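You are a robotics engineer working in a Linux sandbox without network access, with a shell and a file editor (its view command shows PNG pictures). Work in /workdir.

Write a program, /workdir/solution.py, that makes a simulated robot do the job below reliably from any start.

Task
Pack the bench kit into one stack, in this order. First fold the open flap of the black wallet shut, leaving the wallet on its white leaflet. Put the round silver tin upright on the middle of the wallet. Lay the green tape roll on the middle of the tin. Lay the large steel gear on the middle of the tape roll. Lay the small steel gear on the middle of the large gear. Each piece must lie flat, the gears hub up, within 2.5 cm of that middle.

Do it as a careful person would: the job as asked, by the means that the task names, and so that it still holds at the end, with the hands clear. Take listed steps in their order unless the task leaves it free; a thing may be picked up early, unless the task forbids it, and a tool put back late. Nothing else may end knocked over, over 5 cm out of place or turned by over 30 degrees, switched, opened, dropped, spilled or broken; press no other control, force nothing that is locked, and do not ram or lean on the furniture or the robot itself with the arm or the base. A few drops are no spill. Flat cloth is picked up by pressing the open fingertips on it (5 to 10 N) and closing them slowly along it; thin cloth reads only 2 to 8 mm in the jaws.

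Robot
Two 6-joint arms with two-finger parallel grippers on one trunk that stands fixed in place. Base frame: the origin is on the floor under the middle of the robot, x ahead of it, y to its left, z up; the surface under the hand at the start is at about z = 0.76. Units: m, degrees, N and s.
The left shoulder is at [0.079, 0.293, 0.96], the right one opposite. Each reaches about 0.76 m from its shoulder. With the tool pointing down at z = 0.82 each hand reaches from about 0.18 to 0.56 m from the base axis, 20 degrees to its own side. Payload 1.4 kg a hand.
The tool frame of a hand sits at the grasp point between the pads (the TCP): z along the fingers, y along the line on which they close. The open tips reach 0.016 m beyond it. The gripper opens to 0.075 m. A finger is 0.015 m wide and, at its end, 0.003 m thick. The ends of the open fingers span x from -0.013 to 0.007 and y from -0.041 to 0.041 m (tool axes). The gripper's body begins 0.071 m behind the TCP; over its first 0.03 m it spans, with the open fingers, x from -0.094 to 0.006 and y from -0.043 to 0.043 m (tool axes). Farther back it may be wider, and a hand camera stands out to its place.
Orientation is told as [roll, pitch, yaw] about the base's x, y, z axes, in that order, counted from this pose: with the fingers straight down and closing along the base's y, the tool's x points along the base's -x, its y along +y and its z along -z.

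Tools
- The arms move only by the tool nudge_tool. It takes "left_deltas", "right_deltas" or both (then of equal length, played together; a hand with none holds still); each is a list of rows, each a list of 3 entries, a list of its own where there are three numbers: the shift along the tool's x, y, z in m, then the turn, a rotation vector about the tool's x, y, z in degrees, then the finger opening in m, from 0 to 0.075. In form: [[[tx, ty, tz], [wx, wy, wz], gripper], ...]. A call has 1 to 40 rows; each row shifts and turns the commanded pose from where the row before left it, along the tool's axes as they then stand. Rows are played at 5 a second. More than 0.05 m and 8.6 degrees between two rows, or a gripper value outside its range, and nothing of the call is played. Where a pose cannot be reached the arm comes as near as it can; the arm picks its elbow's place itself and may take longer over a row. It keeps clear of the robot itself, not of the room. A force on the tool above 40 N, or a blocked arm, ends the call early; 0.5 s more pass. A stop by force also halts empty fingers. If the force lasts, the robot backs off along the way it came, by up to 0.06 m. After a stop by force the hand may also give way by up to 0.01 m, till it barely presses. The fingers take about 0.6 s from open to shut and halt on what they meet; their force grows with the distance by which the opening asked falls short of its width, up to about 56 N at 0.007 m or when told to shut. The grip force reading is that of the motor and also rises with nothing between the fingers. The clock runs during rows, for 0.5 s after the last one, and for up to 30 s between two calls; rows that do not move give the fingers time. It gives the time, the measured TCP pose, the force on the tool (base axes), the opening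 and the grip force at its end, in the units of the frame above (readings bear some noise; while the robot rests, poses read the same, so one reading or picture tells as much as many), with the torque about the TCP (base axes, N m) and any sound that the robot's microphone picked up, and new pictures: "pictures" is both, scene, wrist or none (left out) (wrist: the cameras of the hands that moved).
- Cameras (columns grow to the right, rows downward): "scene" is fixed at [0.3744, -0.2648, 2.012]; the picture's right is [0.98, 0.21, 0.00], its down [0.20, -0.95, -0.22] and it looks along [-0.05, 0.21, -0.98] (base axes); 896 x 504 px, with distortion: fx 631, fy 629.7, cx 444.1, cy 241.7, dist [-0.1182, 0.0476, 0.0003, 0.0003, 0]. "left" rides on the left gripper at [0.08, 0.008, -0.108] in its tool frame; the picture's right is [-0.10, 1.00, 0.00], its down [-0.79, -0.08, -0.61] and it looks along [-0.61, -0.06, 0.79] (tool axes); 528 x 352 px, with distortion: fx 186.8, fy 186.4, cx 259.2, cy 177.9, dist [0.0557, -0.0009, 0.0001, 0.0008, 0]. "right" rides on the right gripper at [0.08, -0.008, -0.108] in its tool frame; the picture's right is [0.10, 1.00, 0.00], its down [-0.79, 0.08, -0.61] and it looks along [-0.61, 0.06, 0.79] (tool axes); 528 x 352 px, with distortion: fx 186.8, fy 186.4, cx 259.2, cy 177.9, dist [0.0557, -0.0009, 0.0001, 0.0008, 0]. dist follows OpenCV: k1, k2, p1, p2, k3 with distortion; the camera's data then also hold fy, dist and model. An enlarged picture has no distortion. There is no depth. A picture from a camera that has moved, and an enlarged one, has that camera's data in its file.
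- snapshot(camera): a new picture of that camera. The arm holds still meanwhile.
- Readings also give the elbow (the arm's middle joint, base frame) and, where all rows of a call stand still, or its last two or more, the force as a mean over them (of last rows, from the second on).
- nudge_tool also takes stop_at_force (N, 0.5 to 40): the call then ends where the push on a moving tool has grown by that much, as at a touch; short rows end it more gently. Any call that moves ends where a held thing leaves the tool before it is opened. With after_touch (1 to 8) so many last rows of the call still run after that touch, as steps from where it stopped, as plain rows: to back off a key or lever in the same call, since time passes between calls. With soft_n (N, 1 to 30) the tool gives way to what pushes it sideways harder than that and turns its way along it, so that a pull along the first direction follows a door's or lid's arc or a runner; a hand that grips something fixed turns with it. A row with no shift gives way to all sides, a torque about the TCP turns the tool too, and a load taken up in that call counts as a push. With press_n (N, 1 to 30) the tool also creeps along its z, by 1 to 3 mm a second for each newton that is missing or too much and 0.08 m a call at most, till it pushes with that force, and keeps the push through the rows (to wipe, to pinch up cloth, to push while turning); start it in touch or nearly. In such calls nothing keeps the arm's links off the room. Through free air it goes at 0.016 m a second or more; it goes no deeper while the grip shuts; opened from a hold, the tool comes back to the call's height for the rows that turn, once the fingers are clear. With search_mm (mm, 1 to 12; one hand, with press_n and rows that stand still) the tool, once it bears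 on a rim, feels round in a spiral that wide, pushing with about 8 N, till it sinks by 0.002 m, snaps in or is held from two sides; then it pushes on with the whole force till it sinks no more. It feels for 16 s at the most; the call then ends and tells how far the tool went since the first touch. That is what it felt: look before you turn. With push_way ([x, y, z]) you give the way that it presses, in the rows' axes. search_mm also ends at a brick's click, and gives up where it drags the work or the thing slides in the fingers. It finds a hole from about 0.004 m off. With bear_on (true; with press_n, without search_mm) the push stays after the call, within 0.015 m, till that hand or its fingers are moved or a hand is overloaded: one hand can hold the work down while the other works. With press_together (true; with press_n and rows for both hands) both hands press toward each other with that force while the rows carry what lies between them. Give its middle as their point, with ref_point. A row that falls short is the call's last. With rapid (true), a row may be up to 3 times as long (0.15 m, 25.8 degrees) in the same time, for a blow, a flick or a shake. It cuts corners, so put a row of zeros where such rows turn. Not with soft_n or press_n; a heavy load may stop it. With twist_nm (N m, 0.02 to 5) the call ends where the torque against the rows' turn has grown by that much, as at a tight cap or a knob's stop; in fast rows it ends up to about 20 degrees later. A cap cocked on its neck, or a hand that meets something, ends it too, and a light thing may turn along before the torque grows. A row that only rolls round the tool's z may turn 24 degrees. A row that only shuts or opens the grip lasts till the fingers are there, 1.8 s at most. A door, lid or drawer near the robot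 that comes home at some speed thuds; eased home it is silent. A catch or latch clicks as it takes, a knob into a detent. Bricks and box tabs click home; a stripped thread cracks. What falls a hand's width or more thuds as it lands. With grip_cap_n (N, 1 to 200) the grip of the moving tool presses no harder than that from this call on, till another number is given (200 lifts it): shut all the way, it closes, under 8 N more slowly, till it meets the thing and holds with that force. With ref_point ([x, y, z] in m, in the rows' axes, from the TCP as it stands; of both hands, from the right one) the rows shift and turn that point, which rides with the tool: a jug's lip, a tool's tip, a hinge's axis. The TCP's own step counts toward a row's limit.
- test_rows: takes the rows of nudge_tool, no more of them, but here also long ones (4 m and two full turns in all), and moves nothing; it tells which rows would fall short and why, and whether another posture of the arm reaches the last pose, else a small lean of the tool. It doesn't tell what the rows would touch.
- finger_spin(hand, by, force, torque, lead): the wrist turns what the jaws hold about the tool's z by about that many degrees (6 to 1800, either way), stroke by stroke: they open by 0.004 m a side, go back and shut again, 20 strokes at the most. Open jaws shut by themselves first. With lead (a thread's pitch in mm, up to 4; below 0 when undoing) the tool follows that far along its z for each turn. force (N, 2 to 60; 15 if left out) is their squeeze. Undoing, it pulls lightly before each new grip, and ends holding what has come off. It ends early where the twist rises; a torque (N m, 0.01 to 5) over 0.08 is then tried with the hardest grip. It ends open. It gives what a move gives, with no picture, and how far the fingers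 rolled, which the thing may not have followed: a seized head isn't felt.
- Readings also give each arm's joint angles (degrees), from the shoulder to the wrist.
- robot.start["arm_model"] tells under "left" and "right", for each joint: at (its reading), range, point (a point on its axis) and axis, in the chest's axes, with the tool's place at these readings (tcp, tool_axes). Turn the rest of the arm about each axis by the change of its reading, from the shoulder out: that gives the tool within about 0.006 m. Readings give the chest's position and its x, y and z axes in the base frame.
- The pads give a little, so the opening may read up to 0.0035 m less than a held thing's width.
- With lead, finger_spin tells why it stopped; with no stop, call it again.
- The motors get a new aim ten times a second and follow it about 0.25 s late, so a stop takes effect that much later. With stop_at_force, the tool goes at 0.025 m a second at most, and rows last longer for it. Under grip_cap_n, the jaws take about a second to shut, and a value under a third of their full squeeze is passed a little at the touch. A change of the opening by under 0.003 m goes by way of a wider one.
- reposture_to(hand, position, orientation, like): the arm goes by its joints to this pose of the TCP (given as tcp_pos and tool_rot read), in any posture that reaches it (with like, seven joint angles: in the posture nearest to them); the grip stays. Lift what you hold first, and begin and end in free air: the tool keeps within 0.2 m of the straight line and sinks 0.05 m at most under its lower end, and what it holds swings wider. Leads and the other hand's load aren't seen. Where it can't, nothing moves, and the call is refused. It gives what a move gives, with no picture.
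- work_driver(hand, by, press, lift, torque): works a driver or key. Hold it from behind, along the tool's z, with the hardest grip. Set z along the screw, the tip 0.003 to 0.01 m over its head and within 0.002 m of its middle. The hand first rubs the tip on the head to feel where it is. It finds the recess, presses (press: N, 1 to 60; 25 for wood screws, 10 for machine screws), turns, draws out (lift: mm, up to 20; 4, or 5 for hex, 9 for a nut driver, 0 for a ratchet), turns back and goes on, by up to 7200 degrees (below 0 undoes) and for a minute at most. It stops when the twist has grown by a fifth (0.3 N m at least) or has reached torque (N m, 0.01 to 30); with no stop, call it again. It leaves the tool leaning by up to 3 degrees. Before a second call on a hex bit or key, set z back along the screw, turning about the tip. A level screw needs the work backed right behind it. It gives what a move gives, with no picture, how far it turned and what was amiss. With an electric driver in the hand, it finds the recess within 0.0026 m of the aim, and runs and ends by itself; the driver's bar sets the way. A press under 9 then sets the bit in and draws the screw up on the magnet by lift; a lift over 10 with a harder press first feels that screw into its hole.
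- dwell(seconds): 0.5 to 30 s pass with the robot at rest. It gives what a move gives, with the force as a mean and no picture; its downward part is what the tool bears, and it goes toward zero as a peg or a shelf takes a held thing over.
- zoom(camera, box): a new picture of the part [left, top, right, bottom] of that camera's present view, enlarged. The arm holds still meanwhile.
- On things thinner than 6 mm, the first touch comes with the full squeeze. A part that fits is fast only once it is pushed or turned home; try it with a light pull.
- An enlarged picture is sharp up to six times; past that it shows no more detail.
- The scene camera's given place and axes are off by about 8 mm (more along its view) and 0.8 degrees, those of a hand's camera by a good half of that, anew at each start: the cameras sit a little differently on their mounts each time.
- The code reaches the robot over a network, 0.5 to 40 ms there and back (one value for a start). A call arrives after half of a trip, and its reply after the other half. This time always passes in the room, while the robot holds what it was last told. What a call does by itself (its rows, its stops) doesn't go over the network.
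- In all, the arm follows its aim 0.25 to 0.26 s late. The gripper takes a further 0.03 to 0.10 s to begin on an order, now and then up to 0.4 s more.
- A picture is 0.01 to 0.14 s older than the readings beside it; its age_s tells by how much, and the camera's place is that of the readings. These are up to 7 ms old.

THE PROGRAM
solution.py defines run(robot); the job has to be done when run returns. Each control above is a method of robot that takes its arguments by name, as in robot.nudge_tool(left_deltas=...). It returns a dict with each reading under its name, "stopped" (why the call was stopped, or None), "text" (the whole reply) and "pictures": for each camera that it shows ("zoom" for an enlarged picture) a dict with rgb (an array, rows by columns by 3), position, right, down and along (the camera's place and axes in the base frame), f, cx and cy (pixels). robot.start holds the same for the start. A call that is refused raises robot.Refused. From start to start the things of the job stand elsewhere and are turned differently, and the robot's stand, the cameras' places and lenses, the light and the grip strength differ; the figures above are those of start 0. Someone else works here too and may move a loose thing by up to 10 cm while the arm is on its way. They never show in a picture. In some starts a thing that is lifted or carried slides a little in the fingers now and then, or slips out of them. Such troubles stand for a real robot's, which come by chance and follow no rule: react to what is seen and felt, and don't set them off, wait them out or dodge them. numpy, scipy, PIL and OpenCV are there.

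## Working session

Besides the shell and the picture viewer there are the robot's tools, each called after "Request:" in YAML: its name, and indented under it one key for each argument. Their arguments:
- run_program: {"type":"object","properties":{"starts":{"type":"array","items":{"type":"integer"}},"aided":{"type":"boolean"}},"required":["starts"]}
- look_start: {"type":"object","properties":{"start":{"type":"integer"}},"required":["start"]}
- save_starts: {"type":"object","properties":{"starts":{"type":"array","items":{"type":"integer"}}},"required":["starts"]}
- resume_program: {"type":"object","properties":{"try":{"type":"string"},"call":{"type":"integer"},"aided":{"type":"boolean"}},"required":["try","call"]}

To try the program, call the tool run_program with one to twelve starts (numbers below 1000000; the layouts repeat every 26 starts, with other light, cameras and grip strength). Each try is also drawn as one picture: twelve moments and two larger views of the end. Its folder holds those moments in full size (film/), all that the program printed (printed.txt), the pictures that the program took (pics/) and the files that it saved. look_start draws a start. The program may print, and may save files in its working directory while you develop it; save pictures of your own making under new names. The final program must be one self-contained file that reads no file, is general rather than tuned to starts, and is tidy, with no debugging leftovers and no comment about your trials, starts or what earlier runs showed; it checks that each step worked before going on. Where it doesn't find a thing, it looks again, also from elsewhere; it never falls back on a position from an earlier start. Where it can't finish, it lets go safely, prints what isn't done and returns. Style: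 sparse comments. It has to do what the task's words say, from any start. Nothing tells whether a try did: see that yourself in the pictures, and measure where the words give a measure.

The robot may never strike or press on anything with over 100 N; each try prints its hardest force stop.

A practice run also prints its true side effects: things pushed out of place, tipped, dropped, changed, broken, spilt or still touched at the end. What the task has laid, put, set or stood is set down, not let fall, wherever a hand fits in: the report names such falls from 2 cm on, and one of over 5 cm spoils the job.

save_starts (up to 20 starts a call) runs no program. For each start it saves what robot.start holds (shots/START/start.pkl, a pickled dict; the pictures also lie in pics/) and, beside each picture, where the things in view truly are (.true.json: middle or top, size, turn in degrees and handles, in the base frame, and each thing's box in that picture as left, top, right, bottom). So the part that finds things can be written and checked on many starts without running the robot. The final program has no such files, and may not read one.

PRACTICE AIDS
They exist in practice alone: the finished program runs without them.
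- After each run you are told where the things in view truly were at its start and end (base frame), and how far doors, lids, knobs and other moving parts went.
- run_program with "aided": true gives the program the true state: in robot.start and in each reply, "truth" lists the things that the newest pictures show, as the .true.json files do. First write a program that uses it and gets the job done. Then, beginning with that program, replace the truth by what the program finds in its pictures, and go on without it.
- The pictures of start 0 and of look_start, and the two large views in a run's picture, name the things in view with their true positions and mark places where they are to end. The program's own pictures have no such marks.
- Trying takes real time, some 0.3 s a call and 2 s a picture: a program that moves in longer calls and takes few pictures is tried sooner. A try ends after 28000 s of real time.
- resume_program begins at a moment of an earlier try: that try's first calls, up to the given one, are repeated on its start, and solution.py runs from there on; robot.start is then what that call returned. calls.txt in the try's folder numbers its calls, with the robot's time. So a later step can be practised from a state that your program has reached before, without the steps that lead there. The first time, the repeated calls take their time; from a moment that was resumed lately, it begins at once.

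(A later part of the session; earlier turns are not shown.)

Request:
run_program:
  starts: [0,1,4,6,9,12,17,20]

```text
start 0: the program ran to its end; ended at 507 s after 277 calls; force stops 0; side effects: rod was pushed out of place; tester was pushed out of place; grease tin/cap was pushed out of place; rod was pushed out of place; tester power was changed; picture: runs/021_start0/film.png
truly, at the start (base frame, m): wallet flap middle [0.555, 0.08, 0.791], turned to 149.8 degrees (shut 0.0, open 175.0); grease tin middle [0.43, 0.15, 0.773], turned -90.0 degrees; wallet middle [0.545, -0.023, 0.767], turned 85.0 degrees; insulating tape middle [0.321, -0.056, 0.769], turned 116.0 degrees; grease tin lid middle [0.43, 0.15, 0.784], turned -90.0 degrees; large spur gear middle [0.478, -0.168, 0.768], turned -59.0 degrees; small spur gear middle [0.28, 0.112, 0.768], turned -52.0 degrees; tester power key middle [0.564, -0.25, 0.814], slid to -0.0 (shut 0.0, open 0.002); tester run key middle [0.564, -0.281, 0.814], slid to -0.0 (shut 0.0, open 0.002); motor lead middle [0.567, 0.206, 0.766]; five-way motor plug middle [0.562, 0.234, 0.764], turned -13.0 degrees; tester speed dial middle [0.595, -0.26, 0.821], turned to 0.0 degrees (shut 0.0, open 120.0); pinion middle [0.593, 0.171, 0.79], turned to -0.0 degrees (shut 0.0, open 360.0); tester ohm key middle [0.564, -0.312, 0.814], slid to -0.0 (shut 0.0, open 0.002); parts leaflet middle [0.529, -0.025, 0.762], its own corners [[0.593, -0.113, 0.76], [0.596, -0.102, 0.761], [0.443, -0.077, 0.763], [0.439, -0.087, 0.76]], 52% lying open; hollow-ended pulley middle [0.588, 0.249, 0.79], turned to 0.0 degrees (shut 0.0, open 360.0)
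truly, at the end (base frame, m): wallet flap middle [0.55, -0.012, 0.776], turned to -0.0 degrees (shut 0.0, open 175.0); grease tin middle [0.587, -0.134, 0.78], turned -96.0 degrees; wallet middle [0.55, -0.011, 0.766], turned 100.0 degrees; insulating tape middle [0.321, -0.056, 0.769], turned 116.0 degrees; grease tin lid middle [0.61, -0.06, 0.778], turned -113.0 degrees; large spur gear middle [0.478, -0.168, 0.768], turned -59.0 degrees; small spur gear middle [0.28, 0.112, 0.768], turned -52.0 degrees; measuring jug middle [0.39, -0.53, 0.858], turned -90.0 degrees
truly, parts that move: wallet flap turns from 0 (shut) to 175 (open) degrees: 149.8 at the start, -0 to 150.1 on the way, -0 at the end; tester power key slides from 0 (shut) to 2 (open) mm: -0 at the start, -0 to 1.4 on the way, -0 at the end; tester run key slides from 0 (shut) to 2 (open) mm: -0 at the start, -0 to 1.5 on the way, -0 at the end; tester speed dial turns from 0 (shut) to 120 (open) degrees: 0 at the start, 0 to 0.1 on the way, 0 at the end; pinion turns from 0 (shut) to 360 (open) degrees: -0 at the start, -0 to -0 on the way, -0 at the end; tester ohm key slides from 0 (shut) to 2 (open) mm: -0 at the start, -0 to 1.5 on the way, -0 at the end; hollow-ended pulley turns from 0 (shut) to 360 (open) degrees: 0 at the start, 0 to 0 on the way, 0 at the end; tester direction knob turns from 0 (shut) to 60 (open) degrees: 0 at the start, 0 to 0.4 on the way, 0.4 at the end

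start 1: the program ran to its end; ended at 785 s after 641 calls; force stops 0; side effects: wallet was pushed out of place; picture: runs/021_start1/film.png
truly, at the start (base frame, m): wallet flap middle [0.674, -0.088, 0.791], turned to 150.3 degrees (shut 0.0, open 175.0); grease tin middle [0.53, 0.15, 0.773], turned -90.0 degrees; wallet middle [0.659, 0.015, 0.767], turned -82.0 degrees; insulating tape middle [0.453, -0.033, 0.769], turned 153.0 degrees; grease tin lid middle [0.53, 0.15, 0.784], turned -90.0 degrees; large spur gear middle [0.569, -0.21, 0.768], turned -129.0 degrees; small spur gear middle [0.451, 0.182, 0.768], turned 157.0 degrees; measuring jug middle [0.49, -0.53, 0.858], turned -90.0 degrees; motor lead middle [0.667, 0.206, 0.766]; five-way motor plug middle [0.662, 0.234, 0.764], turned -13.0 degrees; pinion middle [0.693, 0.171, 0.79], turned to -0.0 degrees (shut 0.0, open 360.0); hollow-ended pulley middle [0.688, 0.249, 0.79], turned to 0.0 degrees (shut 0.0, open 360.0); brass-pinion round stepper motor middle [0.692, 0.173, 0.771], turned -146.0 degrees; ferrite-lead round stepper motor middle [0.69, 0.249, 0.77], turned -91.0 degrees; parts leaflet middle [0.674, 0.02, 0.762], its own corners [[0.591, 0.092, 0.76], [0.591, 0.08, 0.761], [0.744, 0.091, 0.772], [0.747, 0.102, 0.76]], 52% lying open; brushed motor middle [0.674, 0.369, 0.779], turned 91.0 degrees
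truly, at the end (base frame, m): wallet flap middle [0.615, 0.075, 0.775], turned to -0.0 degrees (shut 0.0, open 175.0); grease tin middle [0.547, 0.122, 0.784], turned -88.0 degrees; wallet middle [0.615, 0.075, 0.765], turned -91.0 degrees; insulating tape middle [0.453, -0.033, 0.769], turned 153.0 degrees; grease tin lid middle [0.543, 0.122, 0.794], turned -88.0 degrees; large spur gear middle [0.569, -0.21, 0.768], turned -129.0 degrees; small spur gear middle [0.451, 0.182, 0.768], turned 157.0 degrees; measuring jug middle [0.489, -0.531, 0.858], turned -88.0 degrees
truly, parts that move: wallet flap turns from 0 (shut) to 175 (open) degrees: 150.3 at the start, 0 to 150.3 on the way, -0 at the end; pinion turns from 0 (shut) to 360 (open) degrees: -0 at the start, -0 to -0 on the way, -0 at the end; hollow-ended pulley turns from 0 (shut) to 360 (open) degrees: 0 at the start, 0 to 0 on the way, 0 at the end; tester power key slides from 0 (shut) to 2 (open) mm: -0 at the start, -0 to -0 on the way, -0 at the end; tester speed dial turns from 0 (shut) to 120 (open) degrees: 0 at the start, 0 to 0 on the way, 0 at the end; tester run key slides from 0 (shut) to 2 (open) mm: -0 at the start, -0 to -0 on the way, -0 at the end; tester ohm key slides from 0 (shut) to 2 (open) mm: -0 at the start, -0 to -0 on the way, -0 at the end; tester direction knob turns from 0 (shut) to 60 (open) degrees: 0 at the start, 0 to 0 on the way, 0 at the end

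start 4: the program ran to its end; ended at 822 s after 633 calls; force stops 0; side effects: none; picture: runs/021_start4/film.png
truly, at the start (base frame, m): wallet flap middle [0.35, -0.045, 0.791], turned to 149.6 degrees (shut 0.0, open 175.0); grease tin middle [0.48, 0.1, 0.773], turned -90.0 degrees; wallet middle [0.434, -0.106, 0.767], turned 144.0 degrees; insulating tape middle [0.409, -0.352, 0.769], turned 40.0 degrees; grease tin lid middle [0.48, 0.1, 0.784], turned -90.0 degrees; large spur gear middle [0.546, -0.258, 0.768], turned -49.0 degrees; small spur gear middle [0.345, 0.041, 0.768], turned 30.0 degrees; parts leaflet middle [0.427, -0.12, 0.762], its own corners [[0.536, -0.111, 0.76], [0.528, -0.103, 0.761], [0.428, -0.222, 0.763], [0.435, -0.23, 0.76]], 52% lying open; tester power key middle [0.614, -0.3, 0.814], slid to -0.0 (shut 0.0, open 0.002); tester run key middle [0.614, -0.331, 0.814], slid to -0.0 (shut 0.0, open 0.002); tester ohm key middle [0.614, -0.362, 0.814], slid to -0.0 (shut 0.0, open 0.002); tester speed dial middle [0.645, -0.31, 0.821], turned to 0.0 degrees (shut 0.0, open 120.0); tester direction knob middle [0.645, -0.358, 0.821], turned to 0.0 degrees (shut 0.0, open 60.0); measuring jug middle [0.44, -0.58, 0.858], turned -90.0 degrees; stepper tester middle [0.65, -0.28, 0.786], turned -90.0 degrees; motor lead middle [0.617, 0.156, 0.766]
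truly, at the end (base frame, m): wallet flap middle [0.444, -0.107, 0.775], turned to 0.0 degrees (shut 0.0, open 175.0); grease tin middle [0.496, 0.077, 0.773], turned -105.0 degrees; wallet middle [0.444, -0.107, 0.766], turned 144.0 degrees; insulating tape middle [0.409, -0.352, 0.769], turned 40.0 degrees; grease tin lid middle [0.496, 0.077, 0.784], turned -105.0 degrees; large spur gear middle [0.546, -0.258, 0.768], turned -49.0 degrees; small spur gear middle [0.345, 0.041, 0.768], turned 30.0 degrees; measuring jug middle [0.44, -0.58, 0.858], turned -90.0 degrees; vice screw bar middle [0.225, 0.99, 0.806], turned to 0.0 degrees (shut 0.0, open 200.0); vice jaw middle [0.3, 0.99, 0.83], slid to 0.0 (shut 0.0, open 0.08)
truly, parts that move: wallet flap turns from 0 (shut) to 175 (open) degrees: 149.6 at the start, -0 to 149.9 on the way, 0 at the end; tester power key slides from 0 (shut) to 2 (open) mm: -0 at the start, -0 to -0 on the way, -0 at the end; tester run key slides from 0 (shut) to 2 (open) mm: -0 at the start, -0 to -0 on the way, -0 at the end; tester ohm key slides from 0 (shut) to 2 (open) mm: -0 at the start, -0 to -0 on the way, -0 at the end; tester speed dial turns from 0 (shut) to 120 (open) degrees: 0 at the start, 0 to 0 on the way, 0 at the end; tester direction knob turns from 0 (shut) to 60 (open) degrees: 0 at the start, 0 to 0 on the way, 0 at the end; vice screw bar turns from 0 (shut) to 200 (open) degrees: 0 at the start, 0 to 0 on the way, 0 at the end; vice jaw slides from 0 (shut) to 80 (open) mm: 0 at the start, 0 to 0 on the way, 0 at the end

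start 6: the program ran to its end; ended at 945 s after 661 calls; force stops 0; side effects: wallet was pushed out of place; booklet was pushed out of place; picture: runs/021_start6/film.png
truly, at the start (base frame, m): wallet flap middle [0.475, 0.541, 0.791], turned to 150.0 degrees (shut 0.0, open 175.0); grease tin middle [0.269, 0.481, 0.773], turned -45.0 degrees; wallet middle [0.437, 0.444, 0.767], turned 69.0 degrees; insulating tape middle [0.574, 0.136, 0.769], turned 38.0 degrees; grease tin lid middle [0.269, 0.481, 0.784], turned -45.0 degrees; large spur gear middle [0.488, 0.167, 0.768], turned 68.0 degrees; small spur gear middle [0.305, 0.249, 0.768], turned -149.0 degrees; five-way motor plug middle [0.302, 0.633, 0.764], turned 32.0 degrees; motor lead middle [0.326, 0.617, 0.766]; ferrite-lead round stepper motor middle [0.312, 0.664, 0.77], turned -46.0 degrees; brushed motor middle [0.215, 0.737, 0.779], turned 136.0 degrees; pinion middle [0.369, 0.611, 0.79], turned to -0.0 degrees (shut 0.0, open 360.0); brass-pinion round stepper motor middle [0.368, 0.612, 0.771], turned -101.0 degrees; motor lead middle [0.329, 0.69, 0.771]; phase wire middle [0.168, 0.776, 0.767]; motor lead middle [0.299, 0.741, 0.771]
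truly, at the end (base frame, m): wallet flap middle [0.43, 0.264, 0.775], turned to -0.0 degrees (shut 0.0, open 175.0); wallet middle [0.43, 0.264, 0.765], turned 48.0 degrees; insulating tape middle [0.574, 0.136, 0.769], turned 38.0 degrees; grease tin lid middle [0.417, 0.285, 0.803], turned -83.0 degrees; large spur gear middle [0.488, 0.167, 0.768], turned 68.0 degrees; small spur gear middle [0.305, 0.249, 0.768], turned -149.0 degrees; hollow-ended pulley middle [0.311, 0.663, 0.79], turned to 0.0 degrees (shut 0.0, open 360.0); brushed motor middle [0.215, 0.737, 0.779], turned 136.0 degrees; five-way motor plug middle [0.302, 0.633, 0.764], turned 32.0 degrees; ferrite-lead round stepper motor middle [0.312, 0.664, 0.77], turned -46.0 degrees; motor lead middle [0.326, 0.617, 0.766]; pinion middle [0.369, 0.611, 0.79], turned to -0.0 degrees (shut 0.0, open 360.0); motor lead middle [0.329, 0.69, 0.771]; phase wire middle [0.168, 0.776, 0.767]; motor lead middle [0.299, 0.741, 0.771]; brass gear middle [0.283, 0.813, 0.818], turned to 0.0 degrees (shut 0.0, open 360.0)
truly, parts that move: wallet flap turns from 0 (shut) to 175 (open) degrees: 150 at the start, -0 to 150 on the way, -0 at the end; pinion turns from 0 (shut) to 360 (open) degrees: -0 at the start, -0 to -0 on the way, -0 at the end; hollow-ended pulley turns from 0 (shut) to 360 (open) degrees: 0 at the start, 0 to 0 on the way, 0 at the end; pinion turns from 0 (shut) to 360 (open) degrees: -0 at the start, -0 to -0 on the way, -0 at the end; pinion turns from 0 (shut) to 360 (open) degrees: -0 at the start, -0 to -0 on the way, -0 at the end; pinion turns from 0 (shut) to 360 (open) degrees: -0 at the start, -0 to -0 on the way, -0 at the end; tester power key slides from 0 (shut) to 2 (open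) mm: -0 at the start, -0 to -0 on the way, -0 at the end; tester speed dial turns from 0 (shut) to 120 (open) degrees: 0 at the start, 0 to 0 on the way, 0 at the end

start 9: the program ran to its end; ended at 475 s after 241 calls; force stops 0; side effects: none; picture: runs/021_start9/film.png
truly, at the start (base frame, m): wallet flap middle [0.655, -0.16, 0.813], turned to 125.6 degrees (shut 0.0, open 175.0); grease tin middle [0.48, 0.1, 0.773], turned -90.0 degrees; wallet middle [0.627, -0.075, 0.766], turned -71.0 degrees; insulating tape middle [0.419, -0.073, 0.769], turned 20.0 degrees; grease tin lid middle [0.48, 0.1, 0.784], turned -90.0 degrees; large spur gear middle [0.504, -0.22, 0.768], turned -103.0 degrees; small spur gear middle [0.329, -0.01, 0.768], turned -76.0 degrees; tester power key middle [0.614, -0.3, 0.814], slid to -0.0 (shut 0.0, open 0.002); tester run key middle [0.614, -0.331, 0.814], slid to -0.0 (shut 0.0, open 0.002); tester ohm key middle [0.614, -0.362, 0.814], slid to -0.0 (shut 0.0, open 0.002); tester speed dial middle [0.645, -0.31, 0.821], turned to 0.0 degrees (shut 0.0, open 120.0); tester direction knob middle [0.645, -0.358, 0.821], turned to 0.0 degrees (shut 0.0, open 60.0); stepper tester middle [0.65, -0.28, 0.786], turned -90.0 degrees; parts leaflet middle [0.64, -0.072, 0.763], its own corners [[0.543, -0.023, 0.76], [0.551, -0.023, 0.76], [0.703, 0.012, 0.761], [0.693, 0.021, 0.76]], 50% lying open; motor lead middle [0.617, 0.156, 0.766]; pinion middle [0.643, 0.121, 0.79], turned to -0.0 degrees (shut 0.0, open 360.0)
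truly, at the end (base frame, m): wallet flap middle [0.634, -0.062, 0.775], turned to -0.0 degrees (shut 0.0, open 175.0); grease tin middle [0.631, -0.061, 0.792], turned -112.0 degrees; wallet middle [0.634, -0.062, 0.765], turned -80.0 degrees; insulating tape middle [0.419, -0.073, 0.769], turned 20.0 degrees; grease tin lid middle [0.631, -0.061, 0.803], turned -112.0 degrees; large spur gear middle [0.504, -0.22, 0.768], turned -103.0 degrees; small spur gear middle [0.329, -0.01, 0.768], turned -76.0 degrees; measuring jug middle [0.44, -0.58, 0.858], turned -90.0 degrees; vice screw bar middle [0.225, 0.99, 0.806], turned to 0.0 degrees (shut 0.0, open 200.0); vice jaw middle [0.3, 0.99, 0.83], slid to 0.0 (shut 0.0, open 0.08)
truly, parts that move: wallet flap turns from 0 (shut) to 175 (open) degrees: 125.6 at the start, -0 to 127 on the way, -0 at the end; tester power key slides from 0 (shut) to 2 (open) mm: -0 at the start, -0 to -0 on the way, -0 at the end; tester run key slides from 0 (shut) to 2 (open) mm: -0 at the start, -0 to -0 on the way, -0 at the end; tester ohm key slides from 0 (shut) to 2 (open) mm: -0 at the start, -0 to -0 on the way, -0 at the end; tester speed dial turns from 0 (shut) to 120 (open) degrees: 0 at the start, 0 to 0 on the way, 0 at the end; tester direction knob turns from 0 (shut) to 60 (open) degrees: 0 at the start, 0 to 0 on the way, 0 at the end; pinion turns from 0 (shut) to 360 (open) degrees: -0 at the start, -0 to -0 on the way, -0 at the end; vice screw bar turns from 0 (shut) to 200 (open) degrees: 0 at the start, 0 to 0 on the way, 0 at the end

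start 12: the program ran to its end; ended at 649 s after 500 calls; force stops 1, the hardest at 40 N; side effects: tester power was pressed out of turn; picture: runs/021_start12/film.png
truly, at the start (base frame, m): wallet flap middle [0.551, -0.061, 0.792], turned to 149.2 degrees (shut 0.0, open 175.0); grease tin middle [0.43, 0.2, 0.773], turned -90.0 degrees; wallet middle [0.476, 0.01, 0.767], turned -43.0 degrees; insulating tape middle [0.309, -0.055, 0.769], turned -5.0 degrees; grease tin lid middle [0.43, 0.2, 0.784], turned -90.0 degrees; large spur gear middle [0.49, -0.277, 0.768], turned -141.0 degrees; small spur gear middle [0.34, 0.207, 0.768], turned -162.0 degrees; tester power key middle [0.564, -0.2, 0.814], slid to -0.0 (shut 0.0, open 0.002); tester run key middle [0.564, -0.231, 0.814], slid to -0.0 (shut 0.0, open 0.002); tester ohm key middle [0.564, -0.262, 0.814], slid to -0.0 (shut 0.0, open 0.002); tester speed dial middle [0.595, -0.21, 0.821], turned to 0.0 degrees (shut 0.0, open 120.0); tester direction knob middle [0.595, -0.258, 0.821], turned to 0.0 degrees (shut 0.0, open 60.0); measuring jug middle [0.39, -0.48, 0.858], turned -90.0 degrees; stepper tester middle [0.6, -0.18, 0.786], turned -90.0 degrees; parts leaflet middle [0.484, 0.023, 0.762], its own corners [[0.375, 0.028, 0.76], [0.382, 0.018, 0.761], [0.496, 0.124, 0.763], [0.49, 0.133, 0.76]], 52% lying open; pinion middle [0.593, 0.221, 0.79], turned to -0.0 degrees (shut 0.0, open 360.0)
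truly, at the end (base frame, m): wallet flap middle [0.477, 0.029, 0.775], turned to -0.0 degrees (shut 0.0, open 175.0); grease tin middle [0.594, -0.144, 0.781], turned 20.0 degrees; insulating tape middle [0.309, -0.055, 0.769], turned -5.0 degrees; grease tin lid middle [0.594, -0.144, 0.792], turned 20.0 degrees; large spur gear middle [0.49, -0.277, 0.768], turned -141.0 degrees; small spur gear middle [0.34, 0.207, 0.768], turned -162.0 degrees; measuring jug middle [0.39, -0.476, 0.858], turned -90.0 degrees; ultrasonic bath timer knob middle [0.545, -0.474, 0.792], turned to 0.0 degrees (shut 0.0, open 270.0)
truly, parts that move: wallet flap turns from 0 (shut) to 175 (open) degrees: 149.2 at the start, -0 to 149.2 on the way, -0 at the end; tester power key slides from 0 (shut) to 2 (open) mm: -0 at the start, -0 to 1.5 on the way, -0 at the end; tester run key slides from 0 (shut) to 2 (open) mm: -0 at the start, -0 to -0 on the way, -0 at the end; tester ohm key slides from 0 (shut) to 2 (open) mm: -0 at the start, -0 to -0 on the way, -0 at the end; tester speed dial turns from 0 (shut) to 120 (open) degrees: 0 at the start, 0 to 0 on the way, -0 at the end; tester direction knob turns from 0 (shut) to 60 (open) degrees: 0 at the start, 0 to 0 on the way, -0 at the end; pinion turns from 0 (shut) to 360 (open) degrees: -0 at the start, -0 to -0 on the way, -0 at the end; ultrasonic bath timer knob turns from 0 (shut) to 270 (open) degrees: 0 at the start, 0 to 0 on the way, 0 at the end

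start 17: the program ran to its end; ended at 1203 s after 856 calls; force stops 0; side effects: wallet was pushed out of place; picture: runs/021_start17/film.png
truly, at the start (base frame, m): wallet flap middle [0.704, 0.08, 0.792], turned to 149.2 degrees (shut 0.0, open 175.0); grease tin middle [0.48, 0.2, 0.773], turned -90.0 degrees; wallet middle [0.601, 0.08, 0.767], turned 0.0 degrees; insulating tape middle [0.424, -0.013, 0.769], turned -135.0 degrees; grease tin lid middle [0.48, 0.2, 0.784], turned -90.0 degrees; large spur gear middle [0.465, -0.206, 0.768], turned -170.0 degrees; small spur gear middle [0.49, 0.076, 0.768], turned 28.0 degrees; parts leaflet middle [0.598, 0.095, 0.762], its own corners [[0.515, 0.024, 0.76], [0.527, 0.022, 0.761], [0.538, 0.177, 0.763], [0.528, 0.18, 0.76]], 52% lying open; motor lead middle [0.617, 0.256, 0.766]; pinion middle [0.643, 0.221, 0.79], turned to -0.0 degrees (shut 0.0, open 360.0); five-way motor plug middle [0.612, 0.284, 0.764], turned -13.0 degrees; brass-pinion round stepper motor middle [0.642, 0.223, 0.771], turned -146.0 degrees; tester power key middle [0.614, -0.2, 0.814], slid to -0.0 (shut 0.0, open 0.002); hollow-ended pulley middle [0.638, 0.299, 0.79], turned to 0.0 degrees (shut 0.0, open 360.0); tester run key middle [0.614, -0.231, 0.814], slid to -0.0 (shut 0.0, open 0.002); ferrite-lead round stepper motor middle [0.64, 0.299, 0.77], turned -91.0 degrees
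truly, at the end (base frame, m): wallet flap middle [0.578, 0.11, 0.775], turned to -0.0 degrees (shut 0.0, open 175.0); grease tin middle [0.581, 0.091, 0.792], turned 26.0 degrees; wallet middle [0.578, 0.11, 0.765], turned -50.0 degrees; insulating tape middle [0.424, -0.013, 0.769], turned -135.0 degrees; grease tin lid middle [0.581, 0.091, 0.803], turned 26.0 degrees; large spur gear middle [0.465, -0.206, 0.768], turned -170.0 degrees; small spur gear middle [0.484, 0.079, 0.768], turned 33.0 degrees; measuring jug middle [0.44, -0.48, 0.858], turned -90.0 degrees
truly, parts that move: wallet flap turns from 0 (shut) to 175 (open) degrees: 149.2 at the start, -0 to 151.7 on the way, -0 at the end; pinion turns from 0 (shut) to 360 (open) degrees: -0 at the start, -0 to -0 on the way, -0 at the end; tester power key slides from 0 (shut) to 2 (open) mm: -0 at the start, -0 to -0 on the way, -0 at the end; hollow-ended pulley turns from 0 (shut) to 360 (open) degrees: 0 at the start, 0 to 0 on the way, 0 at the end; tester run key slides from 0 (shut) to 2 (open) mm: -0 at the start, -0 to -0 on the way, -0 at the end; tester ohm key slides from 0 (shut) to 2 (open) mm: -0 at the start, -0 to -0 on the way, -0 at the end; tester speed dial turns from 0 (shut) to 120 (open) degrees: 0 at the start, 0 to 0 on the way, 0 at the end; tester direction knob turns from 0 (shut) to 60 (open) degrees: 0 at the start, 0 to 0 on the way, 0 at the end

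start 20: the program ran to its end; ended at 663 s after 456 calls; force stops 0; side effects: none; picture: runs/021_start20/film.png
truly, at the start (base frame, m): wallet flap middle [0.705, -0.002, 0.792], turned to 149.7 degrees (shut 0.0, open 175.0); grease tin middle [0.48, 0.2, 0.773], turned -90.0 degrees; wallet middle [0.61, 0.039, 0.767], turned -23.0 degrees; insulating tape middle [0.384, -0.125, 0.769], turned -99.0 degrees; grease tin lid middle [0.48, 0.2, 0.784], turned -90.0 degrees; large spur gear middle [0.534, -0.227, 0.768], turned -117.0 degrees; small spur gear middle [0.458, -0.028, 0.768], turned 103.0 degrees; measuring jug middle [0.44, -0.48, 0.858], turned -90.0 degrees; tester power key middle [0.614, -0.2, 0.814], slid to -0.0 (shut 0.0, open 0.002); tester run key middle [0.614, -0.231, 0.814], slid to -0.0 (shut 0.0, open 0.002); tester ohm key middle [0.614, -0.262, 0.814], slid to -0.0 (shut 0.0, open 0.002); tester speed dial middle [0.645, -0.21, 0.821], turned to 0.0 degrees (shut 0.0, open 120.0); tester direction knob middle [0.645, -0.258, 0.821], turned to 0.0 degrees (shut 0.0, open 60.0); stepper tester middle [0.65, -0.18, 0.786], turned -90.0 degrees; parts leaflet middle [0.613, 0.054, 0.762], its own corners [[0.509, 0.021, 0.76], [0.519, 0.015, 0.761], [0.59, 0.153, 0.763], [0.581, 0.159, 0.76]], 52% lying open; pinion middle [0.643, 0.221, 0.79], turned to -0.0 degrees (shut 0.0, open 360.0)
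truly, at the end (base frame, m): wallet flap middle [0.611, 0.034, 0.775], turned to -0.0 degrees (shut 0.0, open 175.0); grease tin middle [0.629, -0.135, 0.781], turned -16.0 degrees; wallet middle [0.611, 0.034, 0.766], turned -25.0 degrees; insulating tape middle [0.384, -0.125, 0.769], turned -99.0 degrees; grease tin lid middle [0.629, -0.135, 0.792], turned -16.0 degrees; large spur gear middle [0.534, -0.227, 0.768], turned -117.0 degrees; small spur gear middle [0.458, -0.028, 0.768], turned 103.0 degrees; measuring jug middle [0.44, -0.48, 0.858], turned -90.0 degrees
truly, parts that move: wallet flap turns from 0 (shut) to 175 (open) degrees: 149.7 at the start, -0 to 149.7 on the way, -0 at the end; tester power key slides from 0 (shut) to 2 (open) mm: -0 at the start, -0 to -0 on the way, -0 at the end; tester run key slides from 0 (shut) to 2 (open) mm: -0 at the start, -0 to -0 on the way, -0 at the end; tester ohm key slides from 0 (shut) to 2 (open) mm: -0 at the start, -0 to -0 on the way, -0 at the end; tester speed dial turns from 0 (shut) to 120 (open) degrees: 0 at the start, 0 to 0 on the way, 0 at the end; tester direction knob turns from 0 (shut) to 60 (open) degrees: 0 at the start, 0 to 0 on the way, 0 at the end; pinion turns from 0 (shut) to 360 (open) degrees: -0 at the start, -0 to -0 on the way, -0 at the end; ultrasonic bath timer knob turns from 0 (shut) to 270 (open) degrees: 0 at the start, 0 to 0 on the way, 0 at the end
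```

```bash
cd /workdir; for s in 0 20 9; do echo "== $s"; cat runs/021_start$s/log.txt | sed 's/np.float64//g' | cut -c1-220 | head -75; done
```

```text
== 0
fingers left 0.986 [ 3.6 -2.1 -3. ]
fingers right 0.99 [ 2.8 -5.6 -2.6]
scene wallet 0.808 [0.562 0.036 0.771] yaw 84.6 angle 151.2
wallet left 0.984 off [-6.3 -0.9 -3.7] angle 149.5 skew [ 1.5 -2.   2.8]
{'side': 'left', 'turned': -30, 'tilt': 62, 'spin': 70, 'across': -0.022, 'slant': (0.13), 'gap': 50, 'room': 42, 'low': 35, 'risk': 9.0} (15, 28, -45, 0, 28) 60.0
wallet right 0.95 off [-11.7  -3.2   4.7] angle 151.4 skew [ 0.1 -2.7  0.7]
      stall 44.0/10.0 36.8/8.8 31.2/9.2 24.9/8.9 18.6/8.6 13.1/9.1 7.2/9.2 3.4/7.9 -0.2/6.8 -2.5/7.0 -3.9/8.1 -4.5/10.0 -4.4/12.6
pinned [ 5.5  3.6 -4.8] [2.9 1.2 4.2]
viewpoint 4.43 [-85. -10. 109.] [0. 0. 0.]
wallet left 0.861 off [-3.7 -0.4 -5.8] angle 147.9 skew [-1.5 -0.  -2.1]
      lower 10.7/4.7 5.7/5.7 -1.3/4.5
under [-1.5  0.9 -1.4] [-6.8  1.5  3.4]
scene wallet 0.953 [0.56  0.04  0.771] yaw 90.2 angle 30.1
wallet left 0.997 off [-5.4 -3.5  0.2] angle 29.1 skew [-3.9  0.4  0.7]
      stall 12.6/11.8 5.2/10.4 4.9/12.6 5.0/15.2
pressed [ 1.6 -1.7  4.3] [-4.1  2.9  3.9]
scene wallet 0.943 [0.561 0.037 0.771] yaw 89.7 angle 3.7
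wallet left 0.972 off [-5.3  0.2 -0.1] angle 0.0 skew [-0.  -0.3  2.2]
dragged [-4.1 -0.8  0. ] -5.1
scene wallet 0.98 [0.561 0.035 0.771] yaw 89.7 angle 2.8
found green tape roll [ 0.331 -0.05   0.765] 0.885
found large gear [ 0.49  -0.164  0.76 ] 0.476
found silver tin [0.441 0.159 0.761] 0.907
PLAN silver tin right 0.0 33 33
see silver tin 0.912 off [-10.2  -4.6   2. ] lean [2.  0.4]
      lower 11.1/9.1 5.4/9.4 -1.0/8.3
see silver tin 0.84 off [ 0.7  2.3 -0.4] lean [1.8 0.2]
      lower -4.4/2.9
at grip [0.1 0.5 2.1] [-6.2 -4.9  0.7]
gripped 70.6
see silver tin 0.809 off [0.299 0.046 0.807] lean [-1.4  2.4]
wallet right 0.952 off [-11.6  -2.7   7.9] angle 0.0 skew [-1.9  0.8  0.1]
place 0 miss [ 23.5  11.6 -30.6] tip [ 3.3 -3.2]
      lower 7.8/-0.3 -2.6/-4.7
see silver tin 0.794 off [-0.81  -0.436  0.965] lean [ 2.4 -2.1]
wallet right 0.996 off [ 1.1  0.2 -2.4] angle 0.0 skew [-1.8  0.9  0.2]
place 1 miss [  6.6   2.3 -10.6] tip [-0.6  1.2]
      lower 11.4/-0.1 5.9/0.4 2.7/3.0 0.2/3.0
see silver tin 0.802 off [ 1.7  0.2 -1.6] lean [ 2.  -1.9]
wallet right 0.992 off [ 1.8  0.6 -2.4] angle 0.956 skew [-2.3  1.3 -0.1]
place 2 miss [ -1.4  -0.6 -11.6] tip [0.32  0.511]
      stall 4.7/2.1 2.1/2.0 0.3/2.7 0.8/5.7 0.4/7.8
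see silver tin 0.82 off [ 0.068  0.667 -0.215] lean [ 2.3 -2.5]
wallet right 0.975 off [ 2.6 -0.7 -0.5] angle 0.0 skew [-1.7  1.5  0.9]
place 3 miss [-1.5 -2.9 -0.1] tip [-0.688  0.895]
scene wallet 0.557 [ 0.593 -0.228  0.771] yaw 86.6 angle 15.0
stacked? silver tin 0.365 [  5.6 -18.6  -0.2]
found small gear [0.291 0.124 0.76 ] 0.391
found silver tin [ 0.565 -0.018  0.761] 0.907
PLAN silver tin right -30.0 33 33
see silver tin 0.804 off [-13.2  -8.9  19.6] lean [ 1.6 -0.2]
      lower 11.3/9.3 4.8/8.8 1.6/8.1 0.9/8.9 -1.0/8.2
see silver tin 0.812 off [ 2.5  1.9 -0.7] lean [ 1.9 -1. ]
      lower -3.3/3.1
at grip [-0.1  0.6 -1.2] [-5.  -3.2  1. ]
gripped 70.7
see silver tin 0.896 off [1.2 0.2 0.6] lean [-0.3  1.9]
wallet right 0.87 off [ -1.7 -11.8   9. ] angle 0.149 skew [-0.5 -0.3 -2.1]
place 0 miss [ 36.1 -11.9 -30.9] tip [ 0.7 -1.5]
FAILED the right arm was stopped: None
scene wallet 0.745 [0.554 0.045 0.771] yaw 99.0 angle 1.7
stacked? silver tin 0.479 [ -9.7 -25.6  -0. ]
found silver tin [ 0.624 -0.053  0.757] 0.805
PLAN silver tin right -15.0 36 36
   poor 0.531
see silver tin 0.531 off [-12.8  -3.6  -0.6] lean [5.9 4.6]
FAILED the silver tin is not where it should be
scene wallet 0.744 [0.554 0.045 0.771] yaw 99.1 angle 1.6
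stacked? silver tin 0.473 [ -9.8 -25.6  -0. ]
found silver tin [ 0.617 -0.129  0.752] 0.843
PLAN silver tin right 45.0 36 36
   poor 0.573
see silver tin 0.573 off [-11.9   6.3   2.1] lean [-1.9  5.4]
      stall 19.2/17.2 17.0/21.0
   poor 0.0
== 20
fingers left 0.994 [ 4.8  2.1 -5.2]
fingers right 0.993 [ 3.1  1.  -6.5]
scene wallet 0.95 [0.644 0.018 0.771] yaw -22.6 angle 156.2
wallet left 0.99 off [ 20.7 -12.3   8. ] angle 148.0 skew [-1.1  0.6  2.6]
{'side': 'right', 'turned': 20, 'tilt': 69, 'spin': -50, 'across': 0.03, 'slant': (0.69), 'gap': 41, 'room': 5, 'low': 32, 'risk': 18.9} (-15, 40, -90, 0, 18) 60.0
      stall 41.7/7.7 36.0/8.0 30.4/8.4 25.3/9.3 19.1/9.1 12.2/8.2 11.0/9.5 7.7/8.7 6.0/9.5 3.3/9.3 3.0/11.5 2.5/13.5
pinned [ 2.4 -1.9  2. ] [ 0.3 -0.2  4.4]
viewpoint 3.9 [-169.  -58.   52.] [18. 15. -0.]
wallet right 0.883 off [  5.8   9.2 -26.1] angle 149.2 skew [2.3 0.  0.8]
      lower 14.8/8.8 10.8/10.8 1.2/7.2 -3.6/3.7
under [ -4.4  -1.8 -13. ] [-1.9 -1.7  0.9]
scene wallet 0.964 [0.656 0.021 0.771] yaw -16.2 angle 148.4
wallet left 0.987 off [20.5 -9.8 12.6] angle 145.8 skew [-1.9  3.3  1.9]
{'side': 'right', 'turned': 10, 'tilt': 69, 'spin': -50, 'across': 0.03, 'slant': (1.1), 'gap': 29, 'room': 6, 'low': 30, 'risk': 17.2} (0, 40, 45, 0.018, 57) 60.0
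      stall 45.1/11.1 38.4/10.4 32.4/10.4 25.3/9.3 19.9/9.9 14.6/10.6 8.1/10.1 7.0/11.5 4.6/11.6 2.8/12.3 2.8/14.8 2.1/16.6
pinned [ 3.2 -1.8  1.3] [-3.5  2.3  3.9]
viewpoint 3.3 [-142.   -5.   63.] [ 0.  0. 40.]
wallet right 0.94 off [ 14.1   7.9 -22.5] angle 148.0 skew [2.5 1.5 1.9]
      lower 10.7/4.7 3.6/3.6 0.2/2.7
under [-3.3 -1.6 -5.9] [ 4.5  1.4 -1.9]
scene wallet 0.998 [0.654 0.022 0.771] yaw -16.2 angle 30.4
wallet left 0.945 off [ 19.8 -14.7  10.3] angle 30.5 skew [0.2 2.4 2.7]
      stall 10.4/-3.7 9.1/-2.5 7.9/-1.2 8.1/1.5
pressed [ 2.7 -1.5  7.1] [ 4.3 -1.9  1.7]
scene wallet 0.99 [0.643 0.013 0.771] yaw -23.2 angle 0.0
wallet left 0.954 off [ 18.2 -13.5  11.1] angle 0.0 skew [0.5 0.8 2.7]
dragged [1.  4.4 0. ] 0.616
scene wallet 0.991 [0.643 0.013 0.771] yaw -23.3 angle 0.0
found silver tin [0.463 0.202 0.751] 0.895
PLAN silver tin left -15.0 30 30
see silver tin 0.9 off [24.8 -8.6 11.8] lean [ 0.  -3.1]
      lower 8.9/6.9 3.6/7.6 0.8/7.3 -1.0/6.7
see silver tin 0.825 off [ 1.1 -1.   1.6] lean [ 0.2 -3.5]
      lower -3.0/3.7
at grip [-0.9 -0.  -1.9] [-4.2  2.   1.9]
gripped 70.3
see silver tin 0.897 off [-0.5 -1.4  1. ] lean [-0.331  0.791]
wallet left 1.0 off [ 14.8 -11.6   7.5] angle 0.0 skew [-0.3  0.7  2.3]
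place 0 miss [ 45.8 -22.7 -46.1] tip [ 0.6 -1.5]
      lower 7.7/-0.3 3.3/1.3 3.4/3.9 -11.0/-8.0
see silver tin 0.835 off [-1.1  0.5  0.6] lean [-0.8 -2.2]
wallet left 0.942 off [-0.3 -1.   1.2] angle 0.0 skew [-0.3  1.2  2.6]
place 1 miss [ 2.8 -2.1  1.1] tip [1.1 1. ]
scene wallet 0.855 [ 0.696 -0.131  0.771] yaw 0.343 angle 2.3
stacked? silver tin 0.362 [-7.5 14.3  0. ]
found small gear [ 0.443 -0.03   0.76 ] 0.677
found silver tin [0.583 0.042 0.764] 1.0
PLAN silver tin right -15.0 39 39
see silver tin 0.81 off [23.5 -6.5  8.2] lean [-1.2 -0.1]
      lower 8.8/6.8 3.4/7.4 0.9/7.4 -0.5/7.2
see silver tin 0.769 off [1.6 3.2 2.7] lean [-1.5 -0.4]
      lower -4.2/3.3
at grip [-1.1 -0.2  0. ] [-6.3 -4.3  0.9]
gripped 70.6
see silver tin 0.774 off [-0.4  0.9  1.5] lean [-1.2  2.1]
wallet right 0.778 off [ 1.5 -2.5 10.5] angle 3.7 skew [ 0.6 -0.5 -1.1]
place 0 miss [ 38.    5.1 -22.9] tip [ 0.6 -1.6]
      lower 2.1/-6.7 0.3/-6.4
see silver tin 0.752 off [-1.  -1.   1.5] lean [-0.3 -1.2]
wallet right 0.61 off [0.3 1.4 1.4] angle 3.1 skew [ 0.3 -0.7 -1.1]
place 1 miss [  1.4   2.3 -10.2] tip [0.  1.9]
      lower 3.1/-7.5 -0.0/-8.1 -2.1/-7.7 -1.4/-5.1 -2.8/-4.0 -8.5/-8.5
see silver tin 0.805 off [ 1.1  1.4 -1.3] lean [-0.209  0.152]
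wallet right 0.662 off [ 1.1  2.3 -3.5] angle 3.0 skew [ 0.4 -0.8 -1.3]
place 2 miss [1.4 1.3 6.4] tip [-0.206  0.633]
scene wallet 1.0 [0.644 0.013 0.771] yaw -23.0 angle 0.0
stacked? silver tin 0.426 [ 11.9 -16.1  -0. ]
found silver tin [ 0.621 -0.135  0.763] 0.976
PLAN silver tin right 45.0 39 39
   poor 0.61
see silver tin 0.61 off [11.6  0.8 -1.7] lean [-1.8  1.6]
      stall 19.2/17.2 18.0/22.0
   poor 0.0
see silver tin 0.453 off [-9.  -3.1 11. ] lean [-12.2  13.1]
FAILED the silver tin is not where it should be
== 9
fingers left 0.996 [ 3.7 -0.5  4.1]
fingers right 0.994 [-5.2 -1.2  6.1]
scene wallet 0.865 [ 0.638 -0.128  0.771] yaw -72.2 angle 123.2
wallet right 0.901 off [11.5  2.4  5. ] angle 126.6 skew [ 2.8  2.3 -2.6]
{'side': 'right', 'turned': 30, 'tilt': 54, 'spin': -50, 'across': 0, 'slant': (0.17), 'gap': 37, 'room': 33, 'low': 35, 'risk': 2.2} (0, 40, -90, 0, 28) 60.0
wallet left 0.797 off [  3.5  15.4 -16.3] angle 127.6 skew [-2.2 -2.5  1.1]
      stall 44.8/10.8 37.3/9.3 30.2/8.2 25.6/9.6 19.3/9.3 12.8/8.8 6.9/8.9 4.7/9.2 1.2/8.2 -0.5/9.0 -0.1/11.9 -1.0/13.5
pinned [ 1.7 -0.8 -1.2] [ 3.4 -2.5  1.4]
viewpoint 4.28 [-92.   3.  61.] [ 8.  8. -0.]
wallet right 0.873 off [ 6.8 -7.8 -2.3] angle 127.9 skew [ 4.5  1.2 -2.4]
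      lower 13.6/7.6 6.8/6.8 1.9/7.9 -1.0/6.9
under [1.2 0.1 1.4] [-7.9 -0.8  0.5]
scene wallet 0.969 [ 0.639 -0.122  0.771] yaw -74.8 angle 38.5
wallet right 0.985 off [13.5  3.   7.9] angle 39.7 skew [ 3.3  0.1 -2.5]
      stall 10.0/12.8 7.5/12.8 4.3/12.1 2.4/12.7 2.0/14.8 1.8/17.1
pressed [2.8 2.2 1.3] [5.2 1.6 3.2]
scene wallet 0.645 [ 0.621 -0.391  0.771] yaw -90.6 angle 0.0
wallet right 0.612 off [ 9.1 -2.8 35.8] angle 0.0 skew [ 1.9  1.3 -3. ]
dragged [  0.5 260.7   0. ] 18.4
scene wallet 0.947 [ 0.638 -0.119  0.771] yaw -76.6 angle 0.505
found silver tin [0.478 0.101 0.756] 0.872
PLAN silver tin right 0.0 36 36
see silver tin 0.857 off [9.5 7.4 9.8] lean [-0.2 -2.7]
      lower 11.2/9.2 5.0/9.0 1.8/8.3 0.9/9.1 -1.1/8.3
see silver tin 0.82 off [0.  3.2 1.3] lean [-0.2 -3.4]
      lower -4.7/3.6
at grip [-0.8 -0.4  1.7] [-7.7 -9.   2. ]
gripped 70.7
see silver tin 0.775 off [-0.7 -0.6  1.9] lean [-0.5 -1.6]
wallet right 0.973 off [12.1  4.3  7.2] angle 2.4 skew [ 2.4  0.2 -2.1]
place 0 miss [ 41.6  16.4 -46.5] tip [-1.9  1.4]
      lower 9.1/1.1 2.5/0.5 0.5/0.9
see silver tin 0.784 off [ 1.3 -0.3 -0.8] lean [-2.2  0. ]
wallet right 0.978 off [-2.4 -0.   0.6] angle 2.6 skew [ 3.1  0.7 -2.2]
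place 1 miss [-3.3  0.5 -9.9] tip [-0.894 -0.826]
      stall -0.7/-3.7 -0.8/-1.3 -0.8/1.2
see silver tin 0.728 off [-2.8 -0.8  0.2] lean [-0.4 -3.1]
wallet right 0.953 off [-2.7  0.8  0.8] angle 0.0 skew [ 1.5  1.4 -1. ]
place 2 miss [-2.6  0.3  2.9] tip [-1.1  1.7]
scene wallet 0.817 [ 0.626 -0.293  0.771] yaw -90.4 angle 0.0
stacked? silver tin 0.373 [ 1.2 27.  -0.1]
found silver tin [ 0.629 -0.063  0.756] 1.0
PLAN silver tin right -30.0 39 39
   poor 0.502
see silver tin 0.569 off [10.3  5.  24.3] lean [ -1.  -16.4]
FAILED the silver tin is not where it should be
scene wallet 0.817 [ 0.626 -0.293  0.771] yaw -90.4 angle 0.0
stacked? silver tin 0.366 [ 1.2 27.  -0.1]
found silver tin [ 0.629 -0.063  0.753] 1.0
PLAN silver tin right 0.0 36 36
   poor 0.502
see silver tin 0.559 off [ 4.6  7.8 26.5] lean [  8.7 -11.9]
FAILED the silver tin is not where it should be
scene wallet 0.817 [ 0.626 -0.293  0.771] yaw -90.4 angle 0.0
stacked? silver tin 0.366 [ 1.2 27.  -0. ]
found silver tin [ 0.629 -0.063  0.754] 1.0
PLAN silver tin right -30.0 39 39
   poor 0.5
see silver tin 0.5 off [25.8  4.9 -2.8] lean [0.54  0.045]
FAILED the silver tin is not where it should be
scene wallet 0.817 [ 0.626 -0.293  0.771] yaw -90.4 angle 0.0
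stacked? silver tin 0.365 [ 1.2 27.  -0.1]
found silver tin [ 0.629 -0.063  0.753] 1.0
PLAN silver tin right -30.0 39 39
   poor 0.5
see silver tin 0.5 off [24.3  5.9 -0.6] lean [ 1.1 -0. ]
FAILED the silver tin is not where it should be
scene wallet 0.817 [ 0.626 -0.293  0.771] yaw -90.4 angle 0.0
stacked? silver tin 0.367 [ 1.2 27.  -0. ]
found silver tin [ 0.629 -0.063  0.754] 1.0
PLAN silver tin right -30.0 39 39
   poor 0.508
see silver tin 0.508 off [26.2  4.6 -2.4] lean [0.275 0.512]
FAILED the silver tin is not where it should be
scene wallet 0.817 [ 0.626 -0.293  0.771] yaw -90.4 angle 0.0
```

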